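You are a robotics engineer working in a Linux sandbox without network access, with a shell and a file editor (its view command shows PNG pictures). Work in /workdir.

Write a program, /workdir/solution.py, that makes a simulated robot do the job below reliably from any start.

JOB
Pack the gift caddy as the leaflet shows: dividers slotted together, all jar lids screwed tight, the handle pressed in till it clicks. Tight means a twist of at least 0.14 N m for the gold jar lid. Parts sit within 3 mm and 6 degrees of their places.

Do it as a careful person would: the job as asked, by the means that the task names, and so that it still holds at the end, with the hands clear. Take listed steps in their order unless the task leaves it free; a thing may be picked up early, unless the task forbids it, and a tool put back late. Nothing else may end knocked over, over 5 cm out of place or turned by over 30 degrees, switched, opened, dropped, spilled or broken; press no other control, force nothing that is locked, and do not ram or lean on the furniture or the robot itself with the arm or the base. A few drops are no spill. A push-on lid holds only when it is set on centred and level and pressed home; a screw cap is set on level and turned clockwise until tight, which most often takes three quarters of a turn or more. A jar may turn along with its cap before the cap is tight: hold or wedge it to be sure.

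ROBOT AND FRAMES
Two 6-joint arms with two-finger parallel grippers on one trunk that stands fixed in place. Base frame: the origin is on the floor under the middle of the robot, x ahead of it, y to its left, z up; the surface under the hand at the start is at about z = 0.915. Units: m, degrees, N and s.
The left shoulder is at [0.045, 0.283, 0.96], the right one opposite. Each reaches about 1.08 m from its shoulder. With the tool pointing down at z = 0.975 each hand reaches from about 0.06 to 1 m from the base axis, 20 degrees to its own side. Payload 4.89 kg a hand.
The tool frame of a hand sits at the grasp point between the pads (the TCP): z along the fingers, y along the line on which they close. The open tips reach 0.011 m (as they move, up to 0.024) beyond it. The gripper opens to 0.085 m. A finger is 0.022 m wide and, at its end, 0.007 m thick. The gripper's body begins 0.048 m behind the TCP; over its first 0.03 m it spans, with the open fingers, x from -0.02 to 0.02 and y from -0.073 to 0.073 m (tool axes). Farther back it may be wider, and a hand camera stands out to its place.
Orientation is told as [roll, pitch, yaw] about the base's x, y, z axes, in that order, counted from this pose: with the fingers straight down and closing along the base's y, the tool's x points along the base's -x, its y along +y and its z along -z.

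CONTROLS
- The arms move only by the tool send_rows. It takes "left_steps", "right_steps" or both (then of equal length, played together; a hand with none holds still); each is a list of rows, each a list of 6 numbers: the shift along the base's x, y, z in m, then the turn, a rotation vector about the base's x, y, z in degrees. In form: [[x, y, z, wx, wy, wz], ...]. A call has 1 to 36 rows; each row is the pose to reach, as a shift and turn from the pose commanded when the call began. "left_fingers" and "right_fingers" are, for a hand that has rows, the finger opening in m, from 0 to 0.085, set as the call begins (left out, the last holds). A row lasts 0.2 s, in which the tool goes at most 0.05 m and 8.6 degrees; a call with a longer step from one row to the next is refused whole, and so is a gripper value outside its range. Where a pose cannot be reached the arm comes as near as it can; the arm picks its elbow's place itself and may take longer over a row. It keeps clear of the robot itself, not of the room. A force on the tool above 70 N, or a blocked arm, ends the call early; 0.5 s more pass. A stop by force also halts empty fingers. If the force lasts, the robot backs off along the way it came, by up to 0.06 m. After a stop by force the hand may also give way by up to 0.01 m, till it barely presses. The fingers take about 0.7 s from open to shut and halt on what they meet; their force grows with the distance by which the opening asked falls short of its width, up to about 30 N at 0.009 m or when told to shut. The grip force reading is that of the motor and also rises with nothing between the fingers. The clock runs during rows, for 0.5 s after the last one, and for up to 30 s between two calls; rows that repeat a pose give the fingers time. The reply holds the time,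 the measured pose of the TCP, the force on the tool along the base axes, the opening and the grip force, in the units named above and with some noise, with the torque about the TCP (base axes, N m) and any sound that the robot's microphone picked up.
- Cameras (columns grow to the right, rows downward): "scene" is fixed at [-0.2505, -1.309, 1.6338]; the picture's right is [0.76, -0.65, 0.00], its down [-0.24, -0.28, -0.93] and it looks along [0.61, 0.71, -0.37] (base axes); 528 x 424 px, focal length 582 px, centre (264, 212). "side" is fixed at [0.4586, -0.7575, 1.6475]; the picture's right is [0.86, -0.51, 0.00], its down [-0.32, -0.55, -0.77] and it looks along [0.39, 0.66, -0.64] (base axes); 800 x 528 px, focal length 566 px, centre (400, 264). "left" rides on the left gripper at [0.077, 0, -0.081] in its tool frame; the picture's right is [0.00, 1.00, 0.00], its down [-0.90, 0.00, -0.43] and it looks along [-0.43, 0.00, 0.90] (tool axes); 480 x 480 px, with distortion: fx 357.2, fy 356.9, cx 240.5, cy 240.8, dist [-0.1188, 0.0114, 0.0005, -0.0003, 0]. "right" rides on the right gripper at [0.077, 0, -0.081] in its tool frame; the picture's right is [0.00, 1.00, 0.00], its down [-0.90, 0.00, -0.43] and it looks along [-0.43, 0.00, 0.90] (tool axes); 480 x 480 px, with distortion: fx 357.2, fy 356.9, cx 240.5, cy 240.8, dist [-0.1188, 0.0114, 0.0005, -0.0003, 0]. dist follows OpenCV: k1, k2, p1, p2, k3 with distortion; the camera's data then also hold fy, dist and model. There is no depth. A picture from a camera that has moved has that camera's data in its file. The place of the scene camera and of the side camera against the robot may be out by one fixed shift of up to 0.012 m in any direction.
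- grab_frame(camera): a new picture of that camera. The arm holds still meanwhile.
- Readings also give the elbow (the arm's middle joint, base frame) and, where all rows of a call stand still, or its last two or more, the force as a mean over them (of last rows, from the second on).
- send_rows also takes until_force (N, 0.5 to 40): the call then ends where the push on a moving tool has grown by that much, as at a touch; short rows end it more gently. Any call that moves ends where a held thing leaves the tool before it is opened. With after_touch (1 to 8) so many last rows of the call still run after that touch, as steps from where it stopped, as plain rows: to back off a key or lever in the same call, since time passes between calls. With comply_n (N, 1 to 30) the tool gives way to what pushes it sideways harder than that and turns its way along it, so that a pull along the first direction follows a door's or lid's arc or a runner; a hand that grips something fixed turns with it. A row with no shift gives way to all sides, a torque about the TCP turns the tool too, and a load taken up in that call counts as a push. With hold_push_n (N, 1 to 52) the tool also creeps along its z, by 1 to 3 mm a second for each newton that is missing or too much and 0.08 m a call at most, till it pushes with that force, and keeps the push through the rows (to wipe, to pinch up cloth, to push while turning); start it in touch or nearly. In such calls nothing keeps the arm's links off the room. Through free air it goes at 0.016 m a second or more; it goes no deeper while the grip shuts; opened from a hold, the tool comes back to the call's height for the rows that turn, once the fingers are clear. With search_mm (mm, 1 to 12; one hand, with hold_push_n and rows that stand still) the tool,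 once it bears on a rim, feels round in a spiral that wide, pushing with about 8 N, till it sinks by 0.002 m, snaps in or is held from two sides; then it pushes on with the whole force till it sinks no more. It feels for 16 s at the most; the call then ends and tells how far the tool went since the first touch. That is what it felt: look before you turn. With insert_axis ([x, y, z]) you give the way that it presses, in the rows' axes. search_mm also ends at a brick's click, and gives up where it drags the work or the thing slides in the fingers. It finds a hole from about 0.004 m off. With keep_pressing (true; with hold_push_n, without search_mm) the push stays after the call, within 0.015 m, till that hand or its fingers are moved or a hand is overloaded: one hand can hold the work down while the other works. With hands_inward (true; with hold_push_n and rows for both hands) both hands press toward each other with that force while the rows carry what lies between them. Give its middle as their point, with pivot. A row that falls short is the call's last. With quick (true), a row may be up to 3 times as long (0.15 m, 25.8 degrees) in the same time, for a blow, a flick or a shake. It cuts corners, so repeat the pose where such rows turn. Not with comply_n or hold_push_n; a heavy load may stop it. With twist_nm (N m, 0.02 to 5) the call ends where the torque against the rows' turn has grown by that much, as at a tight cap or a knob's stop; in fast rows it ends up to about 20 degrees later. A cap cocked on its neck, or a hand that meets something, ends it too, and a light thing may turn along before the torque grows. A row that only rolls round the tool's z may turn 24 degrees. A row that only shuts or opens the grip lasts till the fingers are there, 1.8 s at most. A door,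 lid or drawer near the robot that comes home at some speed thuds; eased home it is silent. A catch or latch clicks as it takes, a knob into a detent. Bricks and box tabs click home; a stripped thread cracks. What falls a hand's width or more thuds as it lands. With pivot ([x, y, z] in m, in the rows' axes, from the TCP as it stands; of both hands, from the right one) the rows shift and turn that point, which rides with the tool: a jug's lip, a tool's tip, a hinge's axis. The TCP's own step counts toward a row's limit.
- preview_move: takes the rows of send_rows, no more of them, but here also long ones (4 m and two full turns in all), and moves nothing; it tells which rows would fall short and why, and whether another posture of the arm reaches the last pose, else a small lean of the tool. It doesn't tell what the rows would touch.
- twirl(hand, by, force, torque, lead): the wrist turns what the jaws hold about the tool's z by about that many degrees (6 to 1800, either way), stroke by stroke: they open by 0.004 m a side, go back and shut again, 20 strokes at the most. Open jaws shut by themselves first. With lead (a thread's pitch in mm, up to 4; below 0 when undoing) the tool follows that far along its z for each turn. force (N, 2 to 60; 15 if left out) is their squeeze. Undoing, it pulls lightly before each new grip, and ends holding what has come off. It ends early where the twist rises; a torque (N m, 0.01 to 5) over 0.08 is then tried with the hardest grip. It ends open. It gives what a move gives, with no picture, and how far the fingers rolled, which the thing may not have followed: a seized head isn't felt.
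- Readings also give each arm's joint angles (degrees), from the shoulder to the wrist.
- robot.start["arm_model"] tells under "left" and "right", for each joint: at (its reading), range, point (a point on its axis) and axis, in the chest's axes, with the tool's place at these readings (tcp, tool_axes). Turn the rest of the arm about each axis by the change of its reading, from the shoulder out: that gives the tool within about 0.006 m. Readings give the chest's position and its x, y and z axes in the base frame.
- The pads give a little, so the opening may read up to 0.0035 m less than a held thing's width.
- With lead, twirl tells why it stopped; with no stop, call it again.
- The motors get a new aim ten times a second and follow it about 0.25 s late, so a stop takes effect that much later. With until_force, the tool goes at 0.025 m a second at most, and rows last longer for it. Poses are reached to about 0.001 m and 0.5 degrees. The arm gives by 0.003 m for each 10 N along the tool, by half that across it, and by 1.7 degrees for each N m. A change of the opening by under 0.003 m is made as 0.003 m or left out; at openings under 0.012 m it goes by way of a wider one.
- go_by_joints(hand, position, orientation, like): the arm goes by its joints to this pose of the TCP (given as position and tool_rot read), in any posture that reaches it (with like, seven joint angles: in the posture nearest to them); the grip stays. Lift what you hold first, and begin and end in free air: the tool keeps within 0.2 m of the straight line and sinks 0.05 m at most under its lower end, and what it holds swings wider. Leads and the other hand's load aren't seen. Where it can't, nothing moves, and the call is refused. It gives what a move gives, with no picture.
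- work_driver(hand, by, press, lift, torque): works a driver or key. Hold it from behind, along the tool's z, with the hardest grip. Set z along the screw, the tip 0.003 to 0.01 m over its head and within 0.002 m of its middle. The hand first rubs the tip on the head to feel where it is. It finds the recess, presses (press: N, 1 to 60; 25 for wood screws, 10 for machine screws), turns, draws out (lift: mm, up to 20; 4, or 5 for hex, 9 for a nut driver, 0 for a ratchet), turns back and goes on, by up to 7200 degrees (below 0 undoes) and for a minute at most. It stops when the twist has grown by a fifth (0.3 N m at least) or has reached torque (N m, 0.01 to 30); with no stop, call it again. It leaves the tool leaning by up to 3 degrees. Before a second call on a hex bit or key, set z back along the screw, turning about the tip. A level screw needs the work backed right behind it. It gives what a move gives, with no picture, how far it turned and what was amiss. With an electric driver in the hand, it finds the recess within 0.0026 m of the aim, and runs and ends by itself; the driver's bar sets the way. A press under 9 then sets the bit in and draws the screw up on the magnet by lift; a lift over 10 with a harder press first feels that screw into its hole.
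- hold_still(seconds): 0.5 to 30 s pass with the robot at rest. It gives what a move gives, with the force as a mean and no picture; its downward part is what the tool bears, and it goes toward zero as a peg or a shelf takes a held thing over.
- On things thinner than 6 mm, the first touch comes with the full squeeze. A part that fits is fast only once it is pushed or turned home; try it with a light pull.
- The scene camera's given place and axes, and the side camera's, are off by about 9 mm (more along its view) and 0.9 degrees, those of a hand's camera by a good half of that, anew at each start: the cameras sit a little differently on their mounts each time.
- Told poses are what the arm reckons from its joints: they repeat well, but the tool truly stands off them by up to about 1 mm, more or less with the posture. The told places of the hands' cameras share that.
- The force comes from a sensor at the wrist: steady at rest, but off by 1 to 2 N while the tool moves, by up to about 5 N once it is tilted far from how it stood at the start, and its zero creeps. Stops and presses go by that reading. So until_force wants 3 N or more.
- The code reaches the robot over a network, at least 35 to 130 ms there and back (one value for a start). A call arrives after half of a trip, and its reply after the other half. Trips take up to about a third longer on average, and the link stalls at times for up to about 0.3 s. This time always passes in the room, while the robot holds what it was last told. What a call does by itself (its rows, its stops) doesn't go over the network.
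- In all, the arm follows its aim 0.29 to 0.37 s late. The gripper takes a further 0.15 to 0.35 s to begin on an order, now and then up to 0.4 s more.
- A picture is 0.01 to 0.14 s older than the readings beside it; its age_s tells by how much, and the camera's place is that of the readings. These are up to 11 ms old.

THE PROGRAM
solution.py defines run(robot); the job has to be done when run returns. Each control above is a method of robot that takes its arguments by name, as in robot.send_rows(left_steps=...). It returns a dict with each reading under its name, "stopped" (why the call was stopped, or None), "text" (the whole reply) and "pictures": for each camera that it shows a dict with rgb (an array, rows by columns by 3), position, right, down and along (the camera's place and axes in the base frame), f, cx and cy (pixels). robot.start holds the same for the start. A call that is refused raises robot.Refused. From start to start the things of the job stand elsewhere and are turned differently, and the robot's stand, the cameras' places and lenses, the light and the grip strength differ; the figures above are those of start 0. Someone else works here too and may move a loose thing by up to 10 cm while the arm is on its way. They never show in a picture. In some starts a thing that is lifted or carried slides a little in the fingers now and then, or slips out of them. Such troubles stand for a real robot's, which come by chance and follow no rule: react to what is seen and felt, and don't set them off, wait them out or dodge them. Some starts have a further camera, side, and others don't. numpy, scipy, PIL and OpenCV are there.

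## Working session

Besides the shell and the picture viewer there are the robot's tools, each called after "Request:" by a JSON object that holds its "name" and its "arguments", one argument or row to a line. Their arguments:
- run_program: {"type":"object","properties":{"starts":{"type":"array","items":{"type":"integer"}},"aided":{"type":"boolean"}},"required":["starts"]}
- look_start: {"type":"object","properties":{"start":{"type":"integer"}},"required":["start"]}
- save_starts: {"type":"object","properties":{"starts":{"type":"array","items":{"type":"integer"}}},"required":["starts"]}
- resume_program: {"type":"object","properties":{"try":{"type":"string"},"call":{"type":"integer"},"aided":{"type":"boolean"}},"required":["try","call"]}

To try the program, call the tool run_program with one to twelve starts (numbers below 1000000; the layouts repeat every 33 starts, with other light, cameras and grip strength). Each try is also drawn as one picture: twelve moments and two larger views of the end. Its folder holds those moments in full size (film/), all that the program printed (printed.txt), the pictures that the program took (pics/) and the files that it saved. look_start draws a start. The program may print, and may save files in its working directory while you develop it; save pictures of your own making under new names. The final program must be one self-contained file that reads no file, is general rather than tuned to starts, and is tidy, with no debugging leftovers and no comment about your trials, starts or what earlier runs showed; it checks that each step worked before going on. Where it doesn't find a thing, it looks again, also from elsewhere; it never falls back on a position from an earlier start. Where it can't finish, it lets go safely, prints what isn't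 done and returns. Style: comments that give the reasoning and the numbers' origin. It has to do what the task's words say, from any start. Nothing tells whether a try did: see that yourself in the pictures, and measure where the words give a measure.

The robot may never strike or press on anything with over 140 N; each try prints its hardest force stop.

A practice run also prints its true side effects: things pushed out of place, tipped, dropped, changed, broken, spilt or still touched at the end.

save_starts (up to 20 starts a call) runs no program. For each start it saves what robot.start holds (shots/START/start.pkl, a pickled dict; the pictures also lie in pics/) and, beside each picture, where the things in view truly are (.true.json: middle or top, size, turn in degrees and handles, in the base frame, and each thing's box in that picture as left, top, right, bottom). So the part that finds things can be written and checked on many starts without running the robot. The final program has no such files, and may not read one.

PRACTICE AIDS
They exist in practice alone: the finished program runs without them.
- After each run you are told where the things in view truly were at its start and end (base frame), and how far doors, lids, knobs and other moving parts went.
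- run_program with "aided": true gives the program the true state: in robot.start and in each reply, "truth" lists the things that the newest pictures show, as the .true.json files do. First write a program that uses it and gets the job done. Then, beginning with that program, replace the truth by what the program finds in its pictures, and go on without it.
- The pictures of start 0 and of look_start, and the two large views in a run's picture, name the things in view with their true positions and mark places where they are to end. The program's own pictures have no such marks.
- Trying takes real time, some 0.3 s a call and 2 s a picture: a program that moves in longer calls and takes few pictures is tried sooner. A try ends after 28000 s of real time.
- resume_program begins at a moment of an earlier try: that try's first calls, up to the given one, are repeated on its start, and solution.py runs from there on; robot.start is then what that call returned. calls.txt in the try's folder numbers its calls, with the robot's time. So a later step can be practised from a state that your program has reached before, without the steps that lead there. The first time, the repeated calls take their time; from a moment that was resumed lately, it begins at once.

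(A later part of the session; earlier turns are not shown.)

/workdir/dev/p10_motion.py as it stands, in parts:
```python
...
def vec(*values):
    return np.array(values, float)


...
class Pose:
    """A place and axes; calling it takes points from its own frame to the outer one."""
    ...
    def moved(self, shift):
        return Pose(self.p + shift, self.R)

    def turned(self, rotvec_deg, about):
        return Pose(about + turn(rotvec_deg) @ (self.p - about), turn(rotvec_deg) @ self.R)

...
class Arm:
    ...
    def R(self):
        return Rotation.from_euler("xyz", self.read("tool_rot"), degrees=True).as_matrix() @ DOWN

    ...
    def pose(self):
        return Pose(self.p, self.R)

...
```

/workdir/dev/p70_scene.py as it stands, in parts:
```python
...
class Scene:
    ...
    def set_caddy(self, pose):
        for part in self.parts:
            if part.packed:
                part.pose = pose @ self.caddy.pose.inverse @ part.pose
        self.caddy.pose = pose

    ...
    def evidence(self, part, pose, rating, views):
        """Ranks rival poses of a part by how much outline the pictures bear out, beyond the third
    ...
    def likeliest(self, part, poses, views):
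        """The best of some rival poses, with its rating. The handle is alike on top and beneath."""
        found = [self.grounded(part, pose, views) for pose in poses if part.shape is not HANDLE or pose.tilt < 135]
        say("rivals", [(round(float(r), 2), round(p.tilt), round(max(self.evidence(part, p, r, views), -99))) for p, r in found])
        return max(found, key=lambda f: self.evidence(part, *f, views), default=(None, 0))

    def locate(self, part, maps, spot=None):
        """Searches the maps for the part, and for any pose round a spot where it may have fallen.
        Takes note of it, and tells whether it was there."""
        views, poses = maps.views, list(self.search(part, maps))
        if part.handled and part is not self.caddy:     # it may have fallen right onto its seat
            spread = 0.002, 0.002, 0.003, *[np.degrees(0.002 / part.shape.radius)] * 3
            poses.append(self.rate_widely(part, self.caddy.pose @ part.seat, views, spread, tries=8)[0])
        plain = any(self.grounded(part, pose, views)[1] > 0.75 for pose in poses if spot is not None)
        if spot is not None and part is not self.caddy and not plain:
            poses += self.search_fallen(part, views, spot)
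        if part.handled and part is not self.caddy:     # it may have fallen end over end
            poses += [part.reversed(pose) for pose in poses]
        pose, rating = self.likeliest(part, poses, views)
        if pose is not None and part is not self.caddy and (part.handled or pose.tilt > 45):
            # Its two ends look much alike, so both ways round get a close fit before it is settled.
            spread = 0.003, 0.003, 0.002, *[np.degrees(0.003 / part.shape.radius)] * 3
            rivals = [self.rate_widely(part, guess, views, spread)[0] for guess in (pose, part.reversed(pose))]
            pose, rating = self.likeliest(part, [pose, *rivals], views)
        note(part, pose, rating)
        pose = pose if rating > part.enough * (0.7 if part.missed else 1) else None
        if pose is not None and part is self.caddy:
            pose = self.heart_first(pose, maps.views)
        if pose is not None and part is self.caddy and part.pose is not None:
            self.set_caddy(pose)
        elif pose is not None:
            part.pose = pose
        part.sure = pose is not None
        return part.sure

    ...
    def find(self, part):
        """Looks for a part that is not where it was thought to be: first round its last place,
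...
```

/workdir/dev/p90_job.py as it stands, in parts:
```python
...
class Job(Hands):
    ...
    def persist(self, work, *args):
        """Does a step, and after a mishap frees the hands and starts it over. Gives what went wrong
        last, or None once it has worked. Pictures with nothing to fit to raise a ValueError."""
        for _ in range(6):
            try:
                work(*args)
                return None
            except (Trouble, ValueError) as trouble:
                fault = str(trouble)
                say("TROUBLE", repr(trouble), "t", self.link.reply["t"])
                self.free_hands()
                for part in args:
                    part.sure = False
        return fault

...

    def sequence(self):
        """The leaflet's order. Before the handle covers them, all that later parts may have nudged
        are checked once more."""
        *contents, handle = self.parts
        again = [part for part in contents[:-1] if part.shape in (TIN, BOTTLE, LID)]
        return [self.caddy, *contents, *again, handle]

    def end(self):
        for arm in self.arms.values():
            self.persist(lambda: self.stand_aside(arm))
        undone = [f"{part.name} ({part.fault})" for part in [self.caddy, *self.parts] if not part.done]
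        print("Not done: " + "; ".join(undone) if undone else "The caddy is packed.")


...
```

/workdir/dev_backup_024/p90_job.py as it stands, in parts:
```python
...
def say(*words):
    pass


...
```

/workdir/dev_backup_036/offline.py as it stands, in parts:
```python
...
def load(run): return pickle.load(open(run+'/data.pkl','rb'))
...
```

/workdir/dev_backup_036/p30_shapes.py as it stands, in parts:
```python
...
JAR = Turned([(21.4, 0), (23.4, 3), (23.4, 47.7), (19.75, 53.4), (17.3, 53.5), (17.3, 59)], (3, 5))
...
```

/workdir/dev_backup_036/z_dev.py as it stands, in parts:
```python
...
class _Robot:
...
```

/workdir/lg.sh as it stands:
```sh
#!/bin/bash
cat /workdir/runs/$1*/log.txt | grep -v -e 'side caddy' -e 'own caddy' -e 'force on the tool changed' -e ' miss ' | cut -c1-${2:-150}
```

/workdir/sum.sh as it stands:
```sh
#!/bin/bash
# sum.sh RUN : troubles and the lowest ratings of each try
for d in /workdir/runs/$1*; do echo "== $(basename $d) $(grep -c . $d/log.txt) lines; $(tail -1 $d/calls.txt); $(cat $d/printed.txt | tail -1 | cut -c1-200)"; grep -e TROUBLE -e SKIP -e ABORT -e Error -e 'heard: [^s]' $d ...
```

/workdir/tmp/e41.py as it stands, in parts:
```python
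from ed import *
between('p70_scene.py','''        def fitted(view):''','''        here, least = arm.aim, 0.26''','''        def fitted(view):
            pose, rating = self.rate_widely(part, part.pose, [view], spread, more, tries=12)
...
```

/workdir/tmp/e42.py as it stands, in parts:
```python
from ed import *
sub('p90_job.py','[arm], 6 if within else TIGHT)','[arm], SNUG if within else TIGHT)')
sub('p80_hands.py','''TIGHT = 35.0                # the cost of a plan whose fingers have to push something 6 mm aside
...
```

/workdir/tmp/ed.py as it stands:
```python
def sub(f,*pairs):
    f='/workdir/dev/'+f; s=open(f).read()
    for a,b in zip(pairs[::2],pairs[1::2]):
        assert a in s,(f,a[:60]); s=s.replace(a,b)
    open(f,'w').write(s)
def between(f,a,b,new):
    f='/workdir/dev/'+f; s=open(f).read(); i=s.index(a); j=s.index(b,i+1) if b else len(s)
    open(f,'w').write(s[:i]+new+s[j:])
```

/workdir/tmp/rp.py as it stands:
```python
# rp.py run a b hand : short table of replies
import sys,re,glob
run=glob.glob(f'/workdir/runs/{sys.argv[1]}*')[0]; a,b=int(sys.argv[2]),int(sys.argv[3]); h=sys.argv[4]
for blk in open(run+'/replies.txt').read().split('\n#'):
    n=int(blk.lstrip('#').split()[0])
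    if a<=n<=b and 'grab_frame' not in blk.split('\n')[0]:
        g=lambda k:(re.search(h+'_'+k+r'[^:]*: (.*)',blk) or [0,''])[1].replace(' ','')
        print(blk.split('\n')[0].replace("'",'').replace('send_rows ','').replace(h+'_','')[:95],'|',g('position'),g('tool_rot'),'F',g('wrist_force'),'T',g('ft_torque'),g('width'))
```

```bash
cd /workdir; ./sum.sh 038; ./lg.sh 038_start160 170 | awk '/==== step 1 /,/==== step 7 /' | cut -c1-170
```

```text
== 038_start150 444 lines; 719 1695.4 s send_rows; The caddy is packed.
#97 TROUBLE Trouble('the short divider 1 slipped out of the hand') t 227.6000
#682 TROUBLE Trouble('the handle slipped out of the hand') t 1589.5000
== 038_start151 381 lines; 576 1376.0 s send_rows; The caddy is packed.
== 038_start152 416 lines; 657 1488.5 s send_rows; The caddy is packed.
== 038_start153 452 lines; 744 1821.4 s send_rows; The caddy is packed.
#67 TROUBLE Trouble('the way to the long divider is blocked') t 152.3000
#80 TROUBLE Trouble('the way to the long divider is blocked') t 188.5000
#182 TROUBLE Trouble('the cocoa tin slipped out of the hand') t 446.1000
#217 TROUBLE Trouble('the cocoa tin could not be gripped') t 540.4000
#265 TROUBLE Trouble('the tea tin slipped out of the hand') t 660.1000
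#600 TROUBLE Trouble('the lid 4 slipped out of the hand') t 1471.6000
== 038_start154 408 lines; 644 1484.4 s send_rows; The caddy is packed.
#97 TROUBLE Trouble('the long divider slipped out of the hand') t 198.2000
== 038_start155 402 lines; 624 1469.7 s send_rows; The caddy is packed.
#138 TROUBLE Trouble('the short divider 3 slipped out of the hand') t 314.9000
== 038_start156 440 lines; 697 1579.9 s send_rows; The caddy is packed.
#71 TROUBLE Trouble('the long divider slipped out of the hand') t 154.5000
#172 TROUBLE Trouble('the way to the cocoa tin is blocked') t 404.1000
#188 TROUBLE Trouble('the cocoa tin slipped out of the hand') t 443.7000
== 038_start157 426 lines; 676 1534.8 s send_rows; The caddy is packed.
#68 TROUBLE Trouble('the way to the long divider is blocked') t 143.8000
#81 TROUBLE Trouble('the way to the long divider is blocked') t 180.2000
== 038_start158 411 lines; 637 1540.0 s send_rows; The caddy is packed.
#138 TROUBLE Trouble('the short divider 3 slipped out of the hand') t 333.1000
#283 TROUBLE Trouble('the apricot jar slipped out of the hand') t 685.8000
== 038_start159 401 lines; 611 1369.4 s send_rows; The caddy is packed.
== 038_start160 466 lines; 774 1854.9 s send_rows; The caddy is packed.
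#70 TROUBLE Trouble('the way to the long divider is blocked') t 159.5000
#83 TROUBLE Trouble('the way to the long divider is blocked') t 193.1000
#145 TROUBLE Trouble('the short divider 2 slipped out of the hand') t 354.5000
#185   SOUND heard: thud
#200 TROUBLE Trouble('the right arm did not get to [0.62 0.03 1.03]: stopped in row 17 (right hand): the force on the tool passed 
#217 TROUBLE Trouble('the way to the short divider 2 is blocked') t 564.6000
== 038_start161 400 lines; 621 1457.3 s send_rows; The caddy is packed.
#127 TROUBLE Trouble('there is no room to take the short divider 3') t 303.2000
#46 ==== step 1 t 73.7000 cpu 32
#46 plan caddy 1.1000 left [89.  0. -0.  0.] [-90.   0.  -0.   0.] 0
#49 hover caddy r=0.62 [0.8198 0.1775 0.9152] -91.0 t0.0 
#53 grip caddy 0.0067 t 116.1000
#63 placed caddy r=0.62 [0.5844 0.0331 0.916 ] 89.9 t0.0 
#63 ==== step 2 t 143.6000 cpu 33
#63 plan long divider 0.8100 left [88.  0. -0.  0.] [-90.   0.  -0.   0.] 0
#67 hover long divider r=0.83 [0.9029 0.4831 0.924 ] 88.1 t0.0 
#70 TROUBLE Trouble('the way to the long divider is blocked') t 159.5000
#78 rivals [(0.65, 0, 338), (0.65, 0, 340), (0.51, 180, 266), (0.65, 0, 339), (0.25, 51, 84), (0.26, 128, -99), (0.42, 155, 95)]
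#78  long divider r=0.65 [0.9033 0.4846 0.924 ] 88.1 t0.0 
#78 plan long divider 5.9300 left [88.  8. -0.  0.] [-90.  -8.   0.   0.] 0
#81 hover long divider r=0.81 [0.9027 0.4839 0.924 ] 88.1 t0.0 
#83 TROUBLE Trouble('the way to the long divider is blocked') t 193.1000
#90 rivals [(0.66, 0, 336), (0.65, 0, 335), (0.28, 127, 108), (0.22, 158, 14), (0.2, 127, -99), (0.22, 51, 17), (0.19, 122, 0)]
#90  long divider r=0.66 [0.9032 0.4845 0.924 ] 88.1 t0.0 
#90 plan long divider 10.6400 left [-92.  24.  -1.   0.] [-90.  24.  -0.   0.] 0
#93 hover long divider r=0.84 [0.9032 0.4843 0.924 ] 88.1 t0.0 
#97 grip long divider 0.0029 t 233.4000
#102 held long divider r=0.60 [-0.5 -0.9  0.2]
#102 held long divider r=0.60 [0.5849 0.0321 0.9801] 124.7 t0.2 
#108 down [ 0.3242 -0.2089 -0.7187] [1.2 0.1 1.4]
#113 packed long divider r=0.75 [0.5864 0.0318 0.9246] 90.0 t0.1 
#113 seat error [-0.0711 -0.5018  0.    ] 0.1012
#113 ==== step 3 t 272.6000 cpu 54
#113 plan short divider 1 1.4600 left [88. -8.  0.  0.] [-0.  0.  8. -0.] 0
#117 hover short divider 1 r=0.69 [0.7353 0.5594 0.924 ] 88.1 t0.0 
#121 grip short divider 1 0.0029 t 291.7000
#126 held short divider 1 r=0.52 [ 0.2 -0.6 -0.3]
#126 held short divider 1 r=0.52 [ 0.5858 -0.0278  0.9809] -0.0 t0.1 
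#130 down [ 0.1365 -0.5018 -0.8939] [0.1 0.7 0.8]
#135 packed short divider 1 r=0.64 [ 0.5855 -0.0279  0.9245] -0.3 t0.1 
#135 seat error [-0.2977  0.0327  0.    ] 0.2254
#135 ==== step 4 t 326.2000 cpu 55
#135 plan short divider 2 0.4500 left [88. -0. -0.  0.] [-0.  0. -0.  0.] 0
#138 hover short divider 2 r=0.66 [0.7903 0.5574 0.924 ] 88.1 t0.0 
#142 grip short divider 2 0.0029 t 341.6000
#145   STOP stopped in row 13 (left hand): the held thing left the tool; the commanded pose is now the measured one
#145 TROUBLE Trouble('the short divider 2 slipped out of the hand') t 354.5000
#146   STOP stopped in row 3 (left hand): the held thing left the tool; the commanded pose is now the measured one
#154 rivals [(0.57, 0, 109), (0.13, 90, -99), (0.03, 0, -44), (0.43, 35, 78), (0.43, 35, 77), (0.43, 35, 78), (0.43, 35, 78), (0.43, 35, 79), (0.43, 35, 78), (0.64, 180, 
#154 rivals [(0.64, 180, 111), (0.63, 180, 111), (0.57, 0, 108)]
#154  short divider 2 r=0.63 [0.5672 0.0312 0.9658] -89.8 t180.0 
#154 plan short divider 2 28.4400 left [-90.  -0.  -0.   0.] [-20.  28. -10.   0.] 150
#157 hover short divider 2 r=0.65 [0.5675 0.0318 0.9658] -89.8 t180.0 
#161 grip short divider 2 0.0029 t 401.6000
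#173 rivals [(0.13, 0, 6), (0.1, 90, -5), (0.0, 0, -63), (0.47, 140, 83), (0.47, 140, 84), (0.39, 37, 61), (0.38, 40, 59), (0.39, 37, 61), (0.43, 143, 68), (0.13, 180, 4)
#173 rivals [(0.47, 140, 82), (0.48, 140, 84), (0.39, 40, 61)]
#173  short divider 2 r=0.48 [0.5024 0.2699 0.9646] -29.1 t139.7 
#173 plan short divider 2 26.2200 left [-38. -53.  16.   0.] [-90.  -0. -90.   0.] 0
#176 hover short divider 2 r=0.55 [0.5026 0.2702 0.9645] -29.3 t138.3 
#180 floor [ -3.6832 -11.4214  -8.5875]
#182 grip short divider 2 0.0415 t 462.6000
#185   SOUND heard: thud
#185 plan short divider 2 0.6200 right [90. -0. -0.  0.] [-0.  0. -0.  0.] 0
#187 poor short divider 2 r=0.16 [ 0.5579 -0.1602  1.0991] -90.7 t0.4 
#190 hover short divider 2 r=0.39 [ 0.5577 -0.1595  1.0991] -90.8 t0.4 
#194 grip short divider 2 0.0035 t 495.1000
#200   STOP stopped in row 17 (right hand): the force on the tool passed its limit at 78 N (the readings are from after the stop); the commanded pose is now the measured 
#200 TROUBLE Trouble('the right arm did not get to [0.62 0.03 1.03]: stopped in row 17 (right hand): the force on the tool passed its limit at 78 N (the readings are from
#212 rivals [(0.45, 0, 115), (0.73, 90, 172), (0.0, 0, -20), (0.45, 0, 114), (0.38, 0, 99), (0.34, 180, 85), (0.35, 180, 85), (0.36, 0, 86), (0.36, 180, 89), (0.36, 180, 
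#212 rivals [(0.73, 90, 173), (0.73, 90, 172), (0.58, 90, 140)]
#212  short divider 2 r=0.73 [ 0.5235 -0.2336  0.9165] -0.9 t90.0 
#212 plan short divider 2 9.4800 right [-1. -0. -0.  0.] [ 90.  -0. -90.   0.] 0
#215 hover short divider 2 r=0.70 [ 0.5235 -0.2334  0.9165] -0.9 t90.0 
#217 TROUBLE Trouble('the way to the short divider 2 is blocked') t 564.6000
#224 rivals [(0.44, 0, 109), (0.69, 90, 158), (0.0, 0, -16), (0.55, 90, 130), (0.45, 0, 110), (0.45, 0, 109), (0.35, 180, 83), (0.35, 180, 82), (0.35, 180, 84), (0.35, 18
#224 rivals [(0.69, 90, 159), (0.68, 90, 157), (0.55, 90, 129)]
#224  short divider 2 r=0.69 [ 0.5234 -0.2338  0.9165] -0.9 t90.0 
#224 plan short divider 2 10.8100 right [-1. -0. -0.  0.] [ 90.  -0. -90.   0.] 0
#227 hover short divider 2 r=0.58 [ 0.5228 -0.2335  0.9166] -0.9 t90.0 
#231 floor [ 0.2407  0.3731 -2.6134]
#233 grip short divider 2 0.0423 t 603.4000
#236 plan short divider 2 0.7800 left [-90.   0.  -0.   0.] [-0.  0. -0.  0.] 0
#238 poor short divider 2 r=0.22 [0.5772 0.205  1.1001] 88.5 t0.2 
#241 hover short divider 2 r=0.65 [0.5758 0.2017 1.1001] 85.9 t0.2 
#245 grip short divider 2 0.0029 t 636.6000
#254 rivals [(0.47, 0, 268)]
#254  caddy r=0.47 [0.597  0.0305 0.915 ] 104.4 t0.0 
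#254 held short divider 2 r=0.59 [ 1.2 -1.7  1.1]
#254 held short divider 2 r=0.59 [0.5847 0.0314 0.9815] 179.9 t0.0 
#258 held short divider 2 r=0.61 [ 0.1 -0.1  0.4]
#258 held short divider 2 r=0.61 [0.5969 0.0292 0.9808] -165.9 t0.0 
#262 down [ 0.3109 -0.2882 -0.3483] [-0.1  0.3  0.3]
#267 packed short divider 2 r=0.55 [0.6019 0.031  0.925 ] -165.9 t0.1 
#267 seat error [4.2727 1.5389 0.    ] 0.1516
#267 ==== step 5 t 689.1000 cpu 104
#267 plan short divider 3 1.5300 left [88. -8.  0.  0.] [14. -2.  8.  0.] 0
#271 hover short divider 3 r=0.71 [0.8451 0.556  0.924 ] 88.1 t0.0 
#275 grip short divider 3 0.0029 t 707.7000
#280 held short divider 3 r=0.50 [ 1.  -0.3  0.6]
#280 held short divider 3 r=0.50 [0.5814 0.0872 0.9807] 14.4 t0.1 
#284 down [ 0.5755  0.0784 -1.1502] [ 0.  -0.1  1. ]
#289 packed short divider 3 r=0.63 [0.5871 0.0898 0.9238] 14.2 t0.2 
#289 seat error [4.0385 1.5288 0.    ] 0.0679
#289 ==== step 6 t 740.5000 cpu 105
#289 plan cocoa tin 0.1000 left [-1.  0. -0.  0.] [14. -0. -0.  0.] 0
#291 hover cocoa tin r=0.45 [0.845  0.4114 0.9241] -2.0 t0.1 
#295 grip cocoa tin 0.0467 t 753.8000
#300 held cocoa tin r=0.35 [ 0.5 -0.9 -0.4]
#300 held cocoa tin r=0.35 [0.5614 0.0517 0.9807] 14.4 t0.2 
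#304 down [ 0.1274 -0.1199 -1.8632] [0.4 0.  0.8]
#309 packed cocoa tin r=0.74 [0.5607 0.0522 0.9236] 14.1 t0.1 
#309 seat error [-0.3307  0.6281  0.    ] 0.1336
#309 ==== step 7 t 785.1000 cpu 106
```

View /workdir/runs/038_start160/film.png

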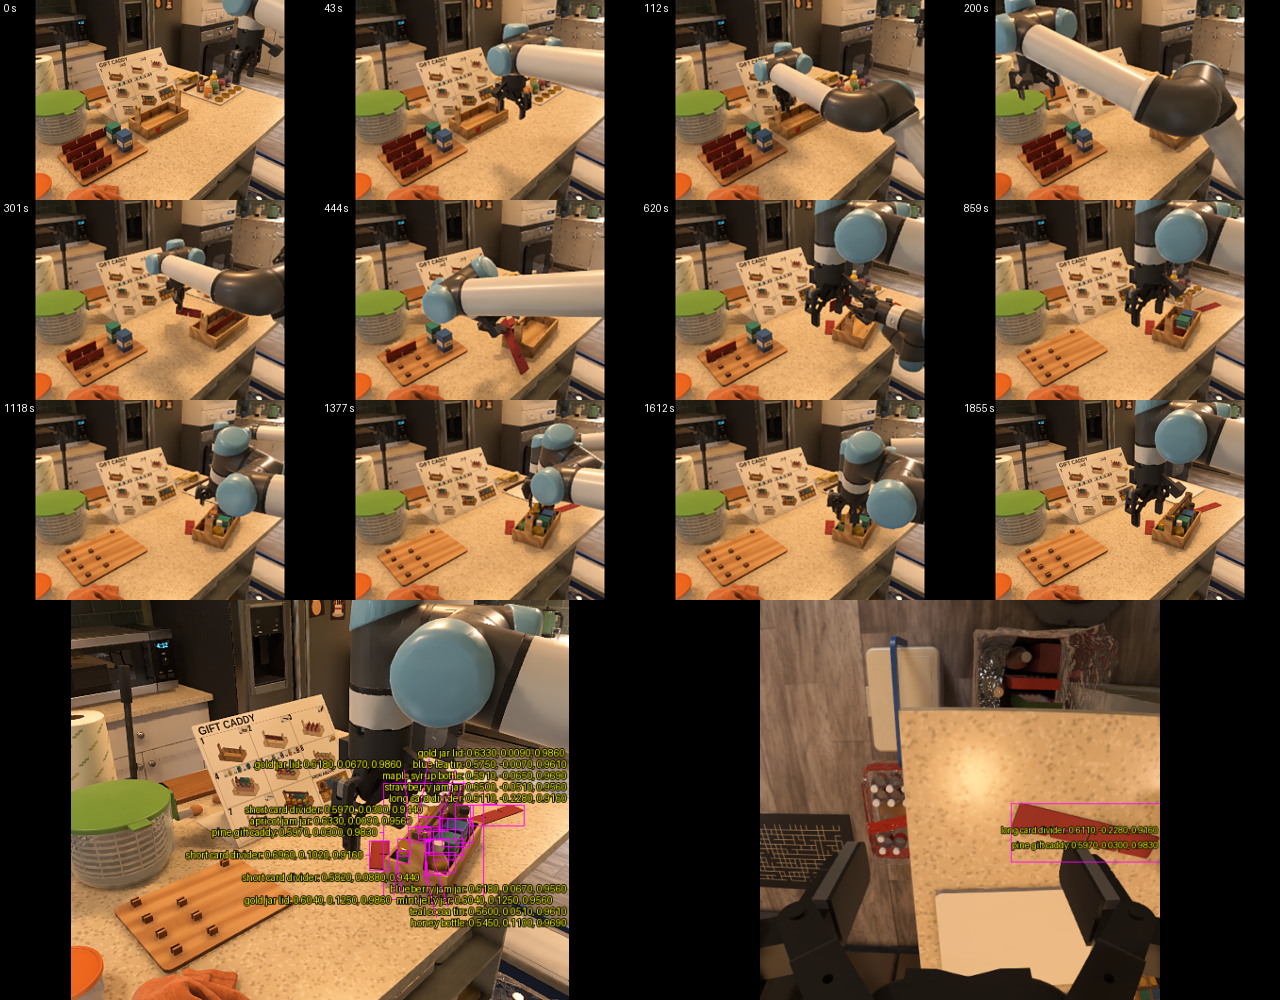

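```bash
cd /workdir; ls runs/038_start160/v01[4-9]*.pkl | xargs -n1 basename | tr '\n' ' '; cat tmp/vm.py; python tmp/rp.py 038_start160 142 166 left | cut -c1-170; python tmp/vm.py 038_start160 0.9 3 150 152 154 157 169 171
```

```text
v0150.pkl v0152.pkl v0154.pkl v0157.pkl v0169.pkl v0171.pkl v0173.pkl v0176.pkl v0187.pkl v0189.pkl # vm.py run scale cols n...
import sys,pickle,cv2,numpy as np,glob
run=glob.glob(f'/workdir/runs/{sys.argv[1]}*')[0]; sc=float(sys.argv[2]); cols=int(sys.argv[3]); ims=[]
for n in sys.argv[4:]:
    d=pickle.load(open(f'{run}/v{int(n):04d}.pkl','rb'))
    im=cv2.resize(np.ascontiguousarray(d['shot']['rgb'][::-1,::-1,::-1]),None,fx=sc,fy=sc,interpolation=cv2.INTER_CUBIC); cv2.putText(im,n,(5,15),0,.5,(0,255,255),1); ims.append(im)
while len(ims)%cols: ims.append(ims[0]*0)
cv2.imwrite('/workdir/tmp/a.png',np.vstack([np.hstack(ims[i:i+cols]) for i in range(0,len(ims),cols)]))
142 {steps: 2, fingers: 0.0} | [0.7914,0.5947,0.9721] [-0.1,-0.2,88.2] F [0.4,0.4,0.1] T [-0.05,0.06,0.03] 0.0029
143 {right_steps: 3, right_fingers: 0.085} | [0.7914,0.5947,0.9722] [-0.1,-0.2,88.2] F [0.5,0.6,0.1] T [-0.07,0.08,0.03] 0.0029
144 {steps: 36} | [0.7713,0.109,0.9975] [0.0,-0.3,17.9] F [0.4,0.3,-0.3] T [-0.03,0.07,0.04] 0.0029
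145 {steps: 17} | [0.658,0.0317,1.0307] [0.0,-0.4,0.0] F [1.2,-0.2,2.1] T [0.02,0.1,0.03] 0.0
146 {steps: 3} | [0.658,0.0319,1.0887] [0.0,-0.5,-0.1] F [0.4,-0.1,-0.3] T [0.02,0.06,0.02] 0.0
147 {steps: 2} | [0.658,0.0321,1.0899] [0.1,-0.4,0.0] F [0.2,0.2,-0.5] T [-0.03,0.03,0.03] 0.0
148 {right_steps: 17, right_fingers: 0.085} | [0.658,0.032,1.0899] [0.1,-0.4,0.0] F [-0.1,0.1,-0.3] T [0.0,0.0,0.02] 0.0
149 {steps: 16, fingers: 0.085} | [0.5923,0.1378,1.187] [-0.1,-6.5,-74.5] F [0.4,-0.3,-0.6] T [0.04,0.04,0.02] 0.0853
151 {steps: 11, fingers: 0.085} | [0.5884,0.0548,1.2084] [-0.2,9.6,-34.9] F [-0.3,1.3,0.0] T [-0.16,-0.02,0.07] 0.0853
153 {steps: 11, fingers: 0.085} | [0.5112,0.0217,1.1871] [-0.1,-6.4,5.3] F [0.5,-0.1,0.0] T [0.04,0.07,0.04] 0.0853
155 {steps: 20, fingers: 0.019} | [0.5675,0.0508,1.0902] [0.3,0.0,-89.7] F [0.4,0.1,0.3] T [-0.02,0.05,0.03] 0.0188
156 {steps: 2, fingers: 0.019} | [0.5672,0.0514,1.0689] [0.3,0.0,-89.7] F [0.1,0.1,0.2] T [0.0,0.01,0.04] 0.0188
158 {steps: 2, fingers: 0.019} | [0.5672,0.0514,1.0689] [0.3,0.0,-89.7] F [0.2,0.2,0.2] T [-0.02,0.02,0.05] 0.0188
159 {steps: 6, until_force: 5} | [0.5673,0.0514,0.9931] [-0.2,0.0,-89.7] F [0.4,0.5,0.3] T [-0.06,0.05,0.05] 0.0188
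160 {steps: 9, until_force: 4.0} | [0.567,0.0518,0.9686] [-0.2,0.0,-89.7] F [0.3,0.3,-0.3] T [-0.04,0.03,0.05] 0.0188
161 {steps: 2, fingers: 0.0} | [0.567,0.0518,0.9686] [-0.2,0.0,-89.7] F [0.6,0.4,0.1] T [-0.06,0.08,0.04] 0.0029
162 {steps: 36} | [0.541,0.2277,1.0619] [23.0,5.6,-33.3] F [0.9,-0.1,0.2] T [0.0,0.15,0.08] 0.0029
163 {steps: 11} | [0.5375,0.2556,1.0012] [30.0,0.3,-20.0] F [0.9,-0.3,-0.3] T [0.06,0.12,0.07] 0.0029
164 {steps: 10, until_force: 4.0} | [0.5374,0.2555,0.9976] [30.0,-0.2,-20.1] F [1.1,0.1,0.6] T [-0.06,0.16,0.06] 0.0029
165 {steps: 2, fingers: 0.014} | [0.5374,0.2554,0.9977] [30.2,0.2,-20.1] F [1.1,0.2,1.0] T [-0.08,0.14,0.08] 0.0139
166 {steps: 5} | [0.5332,0.2437,1.0191] [30.2,0.2,-20.1] F [0.9,-0.1,0.4] T [0.01,0.11,0.08] 0.0139
```

View /workdir/tmp/a.png

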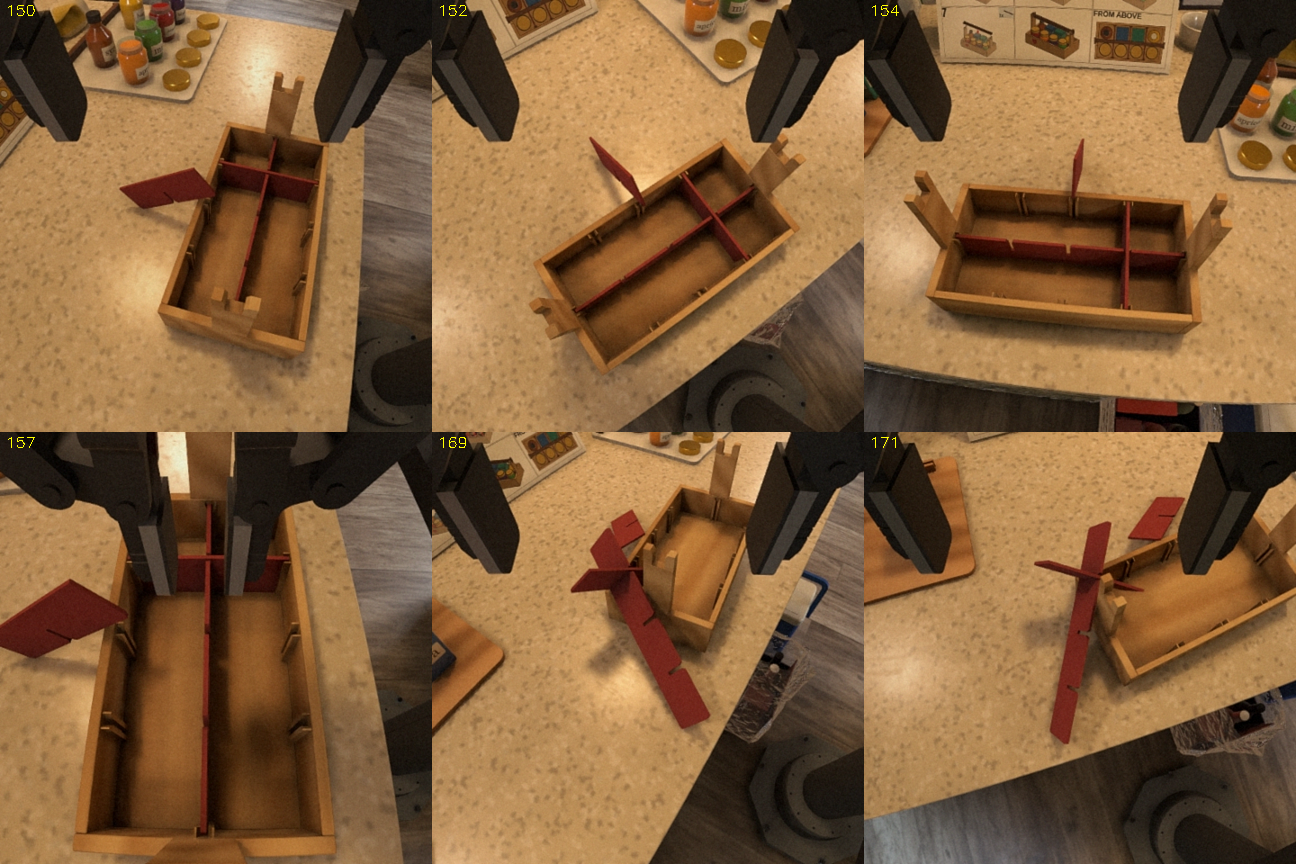

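```bash
cd /workdir; ./lg.sh 038_start161 150 | grep -B6 -A8 TROUBLE | cut -c1-150; for r in 038_start150 038_start153; do ./lg.sh $r 150 | grep -A4 -e 'handle slipped' -e 'lid 4 slipped' -e 'could not be gripped'; done; cat dev/p50_search.py | sed -n 1,75p
```

```text
#118 held short divider 2 r=0.35 [ 2.7 -0.2  0.7]
#118 held short divider 2 r=0.35 [0.583  0.0308 0.9794] 0.1 t0.2 
#122 down [-0.0361 -0.2876 -0.796 ] [-0.1  0.   0.9]
#127 packed short divider 2 r=0.58 [0.5812 0.0318 0.924 ] -0.0 t0.2 
#127 seat error [-3.747   0.1309  0.    ] 0.0483
#127 ==== step 5 t 303.2000 cpu 40
#127 TROUBLE Trouble('there is no room to take the short divider 3') t 303.2000
#134 rivals [(0.58, 0, 116), (0.58, 0, 117), (0.58, 0, 116), (0.51, 180, 106), (0.51, 180, 106), (0.58, 0, 117), (0.58, 0, 117)]
#134  short divider 3 r=0.58 [0.8    0.7551 0.924 ] 88.8 t0.0 
#134 plan short divider 3 1.3400 left [89. -8.  0.  0.] [ 0.  0.  8. -0.] 0
#137 hover short divider 3 r=0.60 [0.7999 0.7553 0.924 ] 88.7 t0.0 
#141 grip short divider 3 0.0028 t 338.0000
#146 held short divider 3 r=0.49 [ 1.3  0.9 -0.1]
#146 held short divider 3 r=0.49 [0.5838 0.0916 0.9788] 0.0 t0.2 
#150 down [ 0.0026 -0.2624 -1.0605] [-0.1 -0.3  0.9]
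#682 TROUBLE Trouble('the handle slipped out of the hand') t 1589.5000
#690 rivals [(0.65, 0, 379), (0.58, 90, 329), (0.0, 0, 0), (0.38, 53, 94), (0.28, 116, 45), (0.34, 116, 71), (0.31, 63, 57), (0.32, 125, 68), (0.58, 9
#690 rivals [(0.66, 0, 385), (0.65, 0, 382)]
#690  handle r=0.66 [ 0.9875 -0.2829  0.924 ] 98.5 t0.0 
#690 plan handle 6.4500 right [-82.   2. -15.   0.] [90.  0. 15. -0.] 0
#217 TROUBLE Trouble('the cocoa tin could not be gripped') t 540.4000
#224 rivals [(0.11, 0, -6), (0.55, 90, 160), (0.0, 0, -71), (0.55, 90, 157), (0.55, 90, 157), (0.57, 90, 162), (0.58, 90, 164), (0.54, 90, 153), (0.43
#224 rivals [(0.61, 90, 174), (0.54, 90, 154), (0.44, 90, 125)]
#224  cocoa tin r=0.61 [0.5846 0.2667 0.938 ] -164.2 t90.0 
#224 plan cocoa tin 14.5800 left [-9. 10. 62. -0.] [ -0.   0. -27.   0.] 0
--
#600 TROUBLE Trouble('the lid 4 slipped out of the hand') t 1471.6000
#608 rivals [(0.65, 0, 79), (0.68, 180, 106), (0.0, 0, 0), (0.66, 180, 105), (0.69, 180, 109), (0.66, 180, 105), (0.66, 180, 105), (0.66, 180, 108), (
#608 rivals [(0.69, 180, 109), (0.69, 180, 109), (0.65, 0, 78)]
#608  lid 4 r=0.69 [ 0.6743 -0.2633  0.9276] 87.7 t180.0 
#608 plan lid 4 14.5600 right [-22.  24.  58.  -0.] [ 55.  63. -44.   0.] 40

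# ---------------------------------------------------------------------------------------------
# Searching the counter
# ---------------------------------------------------------------------------------------------

CELL = 0.002        # grid of the maps; a pixel covers about 1 mm at the distance of an overview
MARGIN = 72         # cells round the searched area, for the caddy's half diagonal
SIGHT = 0.62        # beyond this a pixel covers more than a cell's worth of detail
WAYS = 8            # edge directions told apart


class Maps:
    """The views laid onto level planes. Seen so, a level edge or a point of a thing falls on the
    same cell in every view, and moving the thing only shifts its pattern."""

    def __init__(self, views, lo, hi):
        self.views, self.lo = views, np.array(lo[:2])
        self.count = np.ceil((np.array(hi[:2]) - self.lo) / (2 * CELL)).astype(int) + 1
        self.ticks = [self.lo[k] + CELL * np.arange(-MARGIN, 2 * self.count[k] + MARGIN) for k in (0, 1)]
        self.layers = {}

    def patches(self, z):
        """For each view: the block of cells round its field, their pixels, and which it sees."""
        border = vec(*[(u, v) for u in (0, 240, 479) for v in (0, 240, 479)])
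        for view in self.views:
            field = np.clip(view.on_level(border, z), view.p - 0.8 * SIGHT, view.p + 0.8 * SIGHT)
            block = tuple(slice(*np.searchsorted(t, (c.min(), c.max()))) for t, c in zip(self.ticks, field.T))
            x, y = np.meshgrid(self.ticks[0][block[0]], self.ticks[1][block[1]], indexing="ij")
            if min(x.shape) > 3:
                grid = np.dstack([x, y, np.full_like(x, z)])
                pixels = view.project(grid).astype(np.float32)
                near = ((grid - view.p) ** 2).sum(-1) < SIGHT ** 2
                yield view, block, pixels, view.sample(view.clear, pixels) * near

    def layer(self, z, what):
        """Mean over the views of a colour's likeness, or of the edges that run one way (0 to 255)."""
        if (z, what) not in self.layers:
            kinds = [what] if what in COLOURS else range(WAYS)
            *sums, watchers = np.zeros((len(kinds) + 1, *map(len, self.ticks)), np.float32)
            for view, block, pixels, clear in self.patches(z):
                watchers[block] += clear
                if what in COLOURS:
                    sums[0][block] += view.likeness(what, pixels) * clear
                    continue
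                tones = view.sample(view.tones, pixels)
                dx, dy = [cv2.Sobel(tones, -1, *d, scale=0.125) for d in ((0, 1), (1, 0))]
                xx, yy, xy = [np.einsum("ijk,ijk->ij", a, b) for a, b in ((dx, dx), (dy, dy), (dx, dy))]
                strength = (xx + yy) / (xx + yy + EDGE_STEP ** 2) * cv2.erode(clear, None)
                for k in kinds:
                    c, s, _ = np.float32(heading(180 * k / WAYS + 90))
                    share = (c * c * xx + s * s * yy + 2 * c * s * xy) / (xx + yy + 1e-6)
                    sums[k][block] += cv2.dilate(strength * np.square(share * share * share), None)
            for kind, total in zip(kinds, sums):
                self.layers[z, kind] = np.uint8(255 * total / np.maximum(watchers, 1))
        return self.layers[z, what]

    def mean(self, points, whats, step):
        """For each place of the area: the mean of the layers under the points moved there."""
        total = np.zeros(self.count, np.uint16)
        cells = np.round(points[:, :2] / CELL).astype(int) + MARGIN
        for (i, j), z, what in zip(cells, np.round(points[:, 2] / step) * step, whats):
            total += self.layer(round(z, 4), what)[i:i + 2 * self.count[0]:2, j:j + 2 * self.count[1]:2]
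        return total / np.float32(255 * len(points))

    def likely(self, shape, colour, rest, yaws):
        """Places for a shape that lies as `rest` does, turned by one of the yaws: best first."""
        points, tangents = shape.edges(rest.local(rest(shape.middle) + 5 * UP + [0.01, 0.01, 0]))
        points, tangents = rest(points), tangents @ rest.R.T
        # Low edges are mostly hidden in a slanted view; upright ones are not level.
        keep = (np.abs(tangents[:, 2]) < 0.5) & (points[:, 2] > COUNTER + 0.3 * (points[:, 2].max() - COUNTER))
        pick = np.random.default_rng(0).permutation
        chosen = pick(np.flatnonzero(keep))[:160]
        points, tangents, faces = points[chosen], tangents[chosen], pick(rest(shape.faces))[:100]
        faces = faces + 0.15 * (rest(shape.middle) - faces)
        # Just outside the shape the colour should end; that rules out the borders of large areas.
```

```bash
cd /workdir; ./lg.sh 038_start161 200 | grep -m12 -e 'short divider' -e rivals | cut -c1-200 | tail -3;  ./lg.sh 038_start161 200 | grep -B1 -m2 ' short divider 3'; cd tmp; cat > e43.py <<'EOF'
from ed import *
sub('p90_job.py','''                for part in args:
                    part.sure = False
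''','''                for part in (self.caddy, *args):        # a mishap may have shoved the caddy as well
                    part.sure = False
''')
between('p90_job.py','    def sequence(self):','    def end(self):','''    def sequence(self):
        """The leaflet's order. What later parts may have nudged is checked once more while it is
        still in plain view: the dividers before the cells are filled, the rest before the handle."""
        dividers, contents, handle = self.parts[:4], self.parts[4:-1], self.parts[-1]
        again = [part for part in contents[:-1] if part.shape is not JAR]
        return [self.caddy, *dividers, *dividers[:-1], *contents, *again, handle]

''')
sub('p70_scene.py','''        if part.handled and part is not self.caddy:     # it may have fallen right onto its seat
''','''        if part.handled:        # it may have fallen right onto its seat; the caddy's is where it stood
''')
EOF
python e43.py; cd ..; cat > dev/x13.py <<'EOF'

def run(robot):
    global _R
    _R=R=_Robot(robot)
    S=pickle.load(open(STATE,'rb')); R.start={**S['reply'],**R.start,'arm_model':S['model'],'chest position':S['chest']}
    job=Job(R)
    for n,(m,g) in S['arms'].items(): job.arms[n].mount,job.arms[n].gain=m,g
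    for p,d in zip([job.caddy,*job.parts],S['parts']):
        for k,v in d.items(): setattr(p,k,Pose(*v) if k=='pose' and v is not None else v)
        if p.done: p.origin=p.pose
    true=job.caddy.pose
    for dx,dy,a in ((0,0,0),(20,0,0),(-15,25,12),(5,-60,-5),(40,30,25),(3,5,2)):
        job.set_caddy(true.moved(vec(dx,dy,0)/1000).turned([0,0,a],true.p)); t=time.process_time()
        try: job.find(job.caddy)
        except Trouble as e: say('fail',e)
        say('==== found',(dx,dy,a),(job.caddy.pose.p-true.p)*1000,job.caddy.pose.yaw-true.yaw,'cpu',time.process_time()-t)
EOF
grep '==== step' runs/038_start151/log.txt | tail -12
```

```text
#46 rivals [(0.65, 0, 165)]
#46 rivals [(0.68, 0, 141)]
#46 rivals [(0.64, 0, 147)]
#46 rivals [(0.27, 90, -99), (0.25, 90, -99), (0.0, 90, -99)]
#46  short divider 3 r=0.27 [0.9116 0.7634 0.9255] 89.8 t90.0 
--
#127 ==== step 5 t 303.2000 cpu 40
#127 TROUBLE Trouble('there is no room to take the short divider 3') t 303.2000
#376 ==== step 15 t 876.4000 cpu 44
#423 ==== step 16 t 994.4000 cpu 45
#470 ==== step 17 t 1109.9000 cpu 47
#528 ==== step 18 t 1259.7000 cpu 49
#531 ==== step 19 t 1265.6000 cpu 49
#533 ==== step 20 t 1267.1000 cpu 49
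#536 ==== step 21 t 1275.5000 cpu 49
#539 ==== step 22 t 1283.9000 cpu 49
#542 ==== step 23 t 1292.4000 cpu 49
#544 ==== step 24 t 1293.9000 cpu 49
#546 ==== step 25 t 1295.4000 cpu 49
#574 ==== step 26 t 1367.4000 cpu 51
```

```bash
cd /workdir/tmp; cat > e44.py <<'EOF'
from ed import *
sub('p70_scene.py','''        return max(found, key=lambda f: self.evidence(part, *f, views), default=(None, 0))
''','''        weights = [self.evidence(part, *f, views) for f in found]
        return found[np.argmax(weights)] if np.isfinite(weights).any() else (None, 0)
''','''"""The best of some rival poses, with its rating.''','''"""The best of the rival poses that are possible, with its rating.''',
''' The handle is alike on top and beneath."""
''','''"""
        # The handle is alike on top and beneath.
''')
EOF
python e44.py; cd ..; grep -n -A8 'def likeliest' dev/p70_scene.py; (cat dev/x13.py; echo "STATE='/workdir/runs/038_start151/s25.pkl'") > tmp/x13a.py; ./build.sh 99 "" tmp/x13a.py
```

```text
225:    def likeliest(self, part, poses, views):
226-        """The best of the rival poses that are possible, with its rating."""
227-        # The handle is alike on top and beneath.
228-        found = [self.grounded(part, pose, views) for pose in poses if part.shape is not HANDLE or pose.tilt < 135]
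229-        say("rivals", [(round(float(r), 2), round(p.tilt), round(max(self.evidence(part, p, r, views), -99))) for p, r in found])
230-        weights = [self.evidence(part, *f, views) for f in found]
231-        return found[np.argmax(weights)] if np.isfinite(weights).any() else (None, 0)
232-
233-    def locate(self, part, maps, spot=None):
```

Request:
{"name": "resume_program", "arguments": {
  "try": "038_start151",
  "call": 546
}}

```text
start 151: the program ran to its end; ended at 1456 s after 91 calls; force stops 0; side effects: none; picture: runs/039_start151/film.png
truly, at the start (base frame, m): pine gift caddy middle [0.751, 0.002, 0.983], turned 141.0 degrees; long card divider middle [0.877, 0.403, 0.945], turned -101.0 degrees; short card divider middle [0.832, 0.483, 0.945], turned -101.0 degrees; short card divider middle [0.778, 0.494, 0.945], turned -101.0 degrees; short card divider middle [0.723, 0.504, 0.945], turned -101.0 degrees; strawberry jam jar middle [0.842, -0.37, 0.957], turned -88.0 degrees; apricot jam jar middle [0.839, -0.23, 0.957], turned -88.0 degrees; blueberry jam jar middle [0.852, -0.537, 0.938], turned -173.0 degrees; mint jelly jar middle [0.841, -0.3, 0.957], turned -88.0 degrees; maple syrup bottle middle [0.916, -0.263, 0.97], turned -88.0 degrees; blue tea tin middle [0.733, 0.355, 0.962], turned -101.0 degrees; teal cocoa tin middle [0.808, 0.34, 0.962], turned -101.0 degrees; honey bottle middle [0.923, -0.445, 0.97], turned -9.0 degrees; gold jar lid middle [0.767, -0.232, 0.93], turned -88.0 degrees; gold jar lid middle [0.769, -0.302, 0.93], turned -88.0 degrees; gold jar lid middle [0.77, -0.372, 0.93], turned -88.0 degrees
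truly, at the end (base frame, m): pine gift caddy middle [0.586, 0.029, 0.983], turned 90.0 degrees; long card divider middle [0.586, 0.03, 0.944], turned 90.0 degrees; short card divider middle [0.587, 0.09, 0.944], turned 180.0 degrees; short card divider middle [0.586, 0.029, 0.944], turned -180.0 degrees; short card divider middle [0.586, -0.031, 0.944], turned -180.0 degrees; strawberry jam jar middle [0.615, -0.059, 0.956], turned -49.0 degrees; apricot jam jar middle [0.617, -0.002, 0.956], turned -55.0 degrees; blueberry jam jar middle [0.616, 0.061, 0.956], turned -146.0 degrees; mint jelly jar middle [0.618, 0.119, 0.956], turned -120.0 degrees; maple syrup bottle middle [0.556, -0.062, 0.969], turned -99.0 degrees; blue tea tin middle [0.556, -0.001, 0.961], turned 180.0 degrees; teal cocoa tin middle [0.555, 0.059, 0.961], turned -90.0 degrees; honey bottle middle [0.556, 0.12, 0.969], turned 40.0 degrees; gold jar lid middle [0.616, 0.061, 0.986], turned 45.0 degrees; gold jar lid middle [0.615, -0.059, 0.986], turned 75.0 degrees; gold jar lid middle [0.617, -0.002, 0.986], turned 56.0 degrees
```

```bash
cd /workdir; ./lg.sh 039 200
```

```text
#7 rivals [(0.67, 0, 649), (0.67, 0, 648)]
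#7  caddy r=0.67 [0.5859 0.0301 0.9149] 90.0 t0.0 
#7 ==== found (0, 0, 0) [ 0.5916 -0.0064 -1.989 ] 0.0744 cpu 2.2142
#13 rivals [(0.19, 0, 92), (0.1, 0, -42)]
#13  caddy r=0.19 [0.5861 0.1527 0.915 ] 89.9 t0.0 
#38 rivals [(0.59, 0, 863), (0.1, 0, -99)]
#38  caddy r=0.59 [0.5857 0.0303 0.915 ] 89.7 t0.0 
#38 ==== found (20, 0, 0) [ 0.3806  0.1862 -1.8982] -0.1505 cpu 8.8640
#45 rivals [(0.64, 0, 651), (0.07, 0, -99)]
#45  caddy r=0.64 [0.5858 0.0303 0.9149] 89.9 t0.0 
#45 ==== found (-15, 25, 12) [ 0.4294  0.1769 -1.9896] 0.0105 cpu 2.2540
#52 rivals [(0.22, 0, 143), (0.07, 0, -99)]
#52  caddy r=0.22 [0.586  0.0961 0.915 ] 89.9 t0.0 
#78 rivals [(0.64, 0, 754), (0.09, 0, -99)]
#78  caddy r=0.64 [0.5856 0.0304 0.915 ] 89.8 t0.0 
#78 ==== found (5, -60, -5) [ 0.2741  0.2863 -1.9043] -0.1095 cpu 7.9625
#85 rivals [(0.67, 0, 661), (0.05, 0, -99)]
#85  caddy r=0.67 [0.586  0.0303 0.9149] 89.9 t0.0 
#85 ==== found (40, 30, 25) [ 0.6267  0.199  -1.976 ] 0.0215 cpu 2.5928
#91 rivals [(0.65, 0, 631), (0.66, 0, 630)]
#91  caddy r=0.65 [0.5859 0.0302 0.9149] 90.0 t0.0 
#91 ==== found (3, 5, 2) [ 0.5615  0.1192 -1.9784] 0.0615 cpu 2.2452
```

```bash
cd /workdir; for t in '' placed; do cat runs/0{26,31,33,38}_*/log.txt | grep -E "^#[0-9]+ $t caddy r=" | sed -E 's/.* r=([0-9.]+).*/\1/' | sort -n | tr '\n' ' '; echo; done; for t in own side; do cat runs/0{26,31,33,38}_*/log.txt | grep -E "^#[0-9]+ $t caddy r=" | sed -E 's/.* r=([0-9.]+).*/\1/' | sort -n | head -12 | tr '\n' ' '; echo; done; sed -n 75,100p dev/p50_search.py
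```

```text
0.39 0.44 0.45 0.45 0.47 0.47 0.49 0.51 0.51 0.51 0.52 0.52 0.52 0.53 0.53 0.53 0.53 0.54 0.54 0.56 0.57 0.57 0.58 0.58 0.59 0.60 0.61 0.61 0.62 0.63 0.63 0.65 0.65 0.67 0.68 0.69 0.72 0.74 
0.05 0.47 0.54 0.56 0.58 0.58 0.59 0.59 0.59 0.60 0.60 0.62 0.62 0.62 0.62 0.63 0.63 0.64 0.64 0.65 0.66 0.66 0.66 0.67 0.68 0.70 0.70 0.71 0.73 
0.03 0.33 0.36 0.37 0.37 0.38 0.38 0.39 0.40 0.40 0.40 0.41 
0.04 0.37 0.38 0.41 0.41 0.41 0.41 0.41 0.42 0.42 0.42 0.43 
        # Just outside the shape the colour should end; that rules out the borders of large areas.
        lo, hi = faces.min(0) - 0.016, faces.max(0) + 0.016
        round_it = [(1 - t) * lo + t * hi for t in vec(*[c for u in np.linspace(0, 1, 8) for side in (0, 1)
                                                         for c in ((u, side, 0.5), (side, u, 0.5))])]
        scores = []
        for yaw in yaws:
            Q = about_z(yaw)
            ways = [int(round((bearing(t) + yaw) / 180 * WAYS)) % WAYS for t in tangents]
            inside, outside = [self.mean(p @ Q.T, [colour] * len(p), 0.012) for p in (faces, np.array(round_it))]
            scores.append(self.mean(points @ Q.T, ways, 0.004) * np.sqrt(np.maximum(inside - 0.8 * outside, 0)))
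        best, which = np.max(scores, 0), np.argmax(scores, 0)
        while best.max() > 0.1:
            i, j = np.unravel_index(best.argmax(), best.shape)
            yield Pose([*(self.lo + 2 * CELL * vec(i, j)), 0], about_z(yaws[which[i, j]])) @ rest
            best[max(i - 2, 0):i + 3, max(j - 2, 0):j + 3] = 0      # a fit reaches that far


def colour_field(colour, views, centre, half, others):
    """A grid over the counter, indexed [x, y, z], of how much the views that see each point show
    the colour there. A point that none sees counts as 0.25, one inside a known thing as -1."""
    layers = []
    for z in np.arange(COUNTER, COUNTER + 0.16, 2 * CELL):
        grid = level_grid(centre, half, 2 * CELL, z)
        points = grid.reshape(-1, 3)
        seen = np.array([in_sight(points, view, others) for view in views])
        tint = np.array([view.likeness(colour, view.project(points)) for view in views])
```

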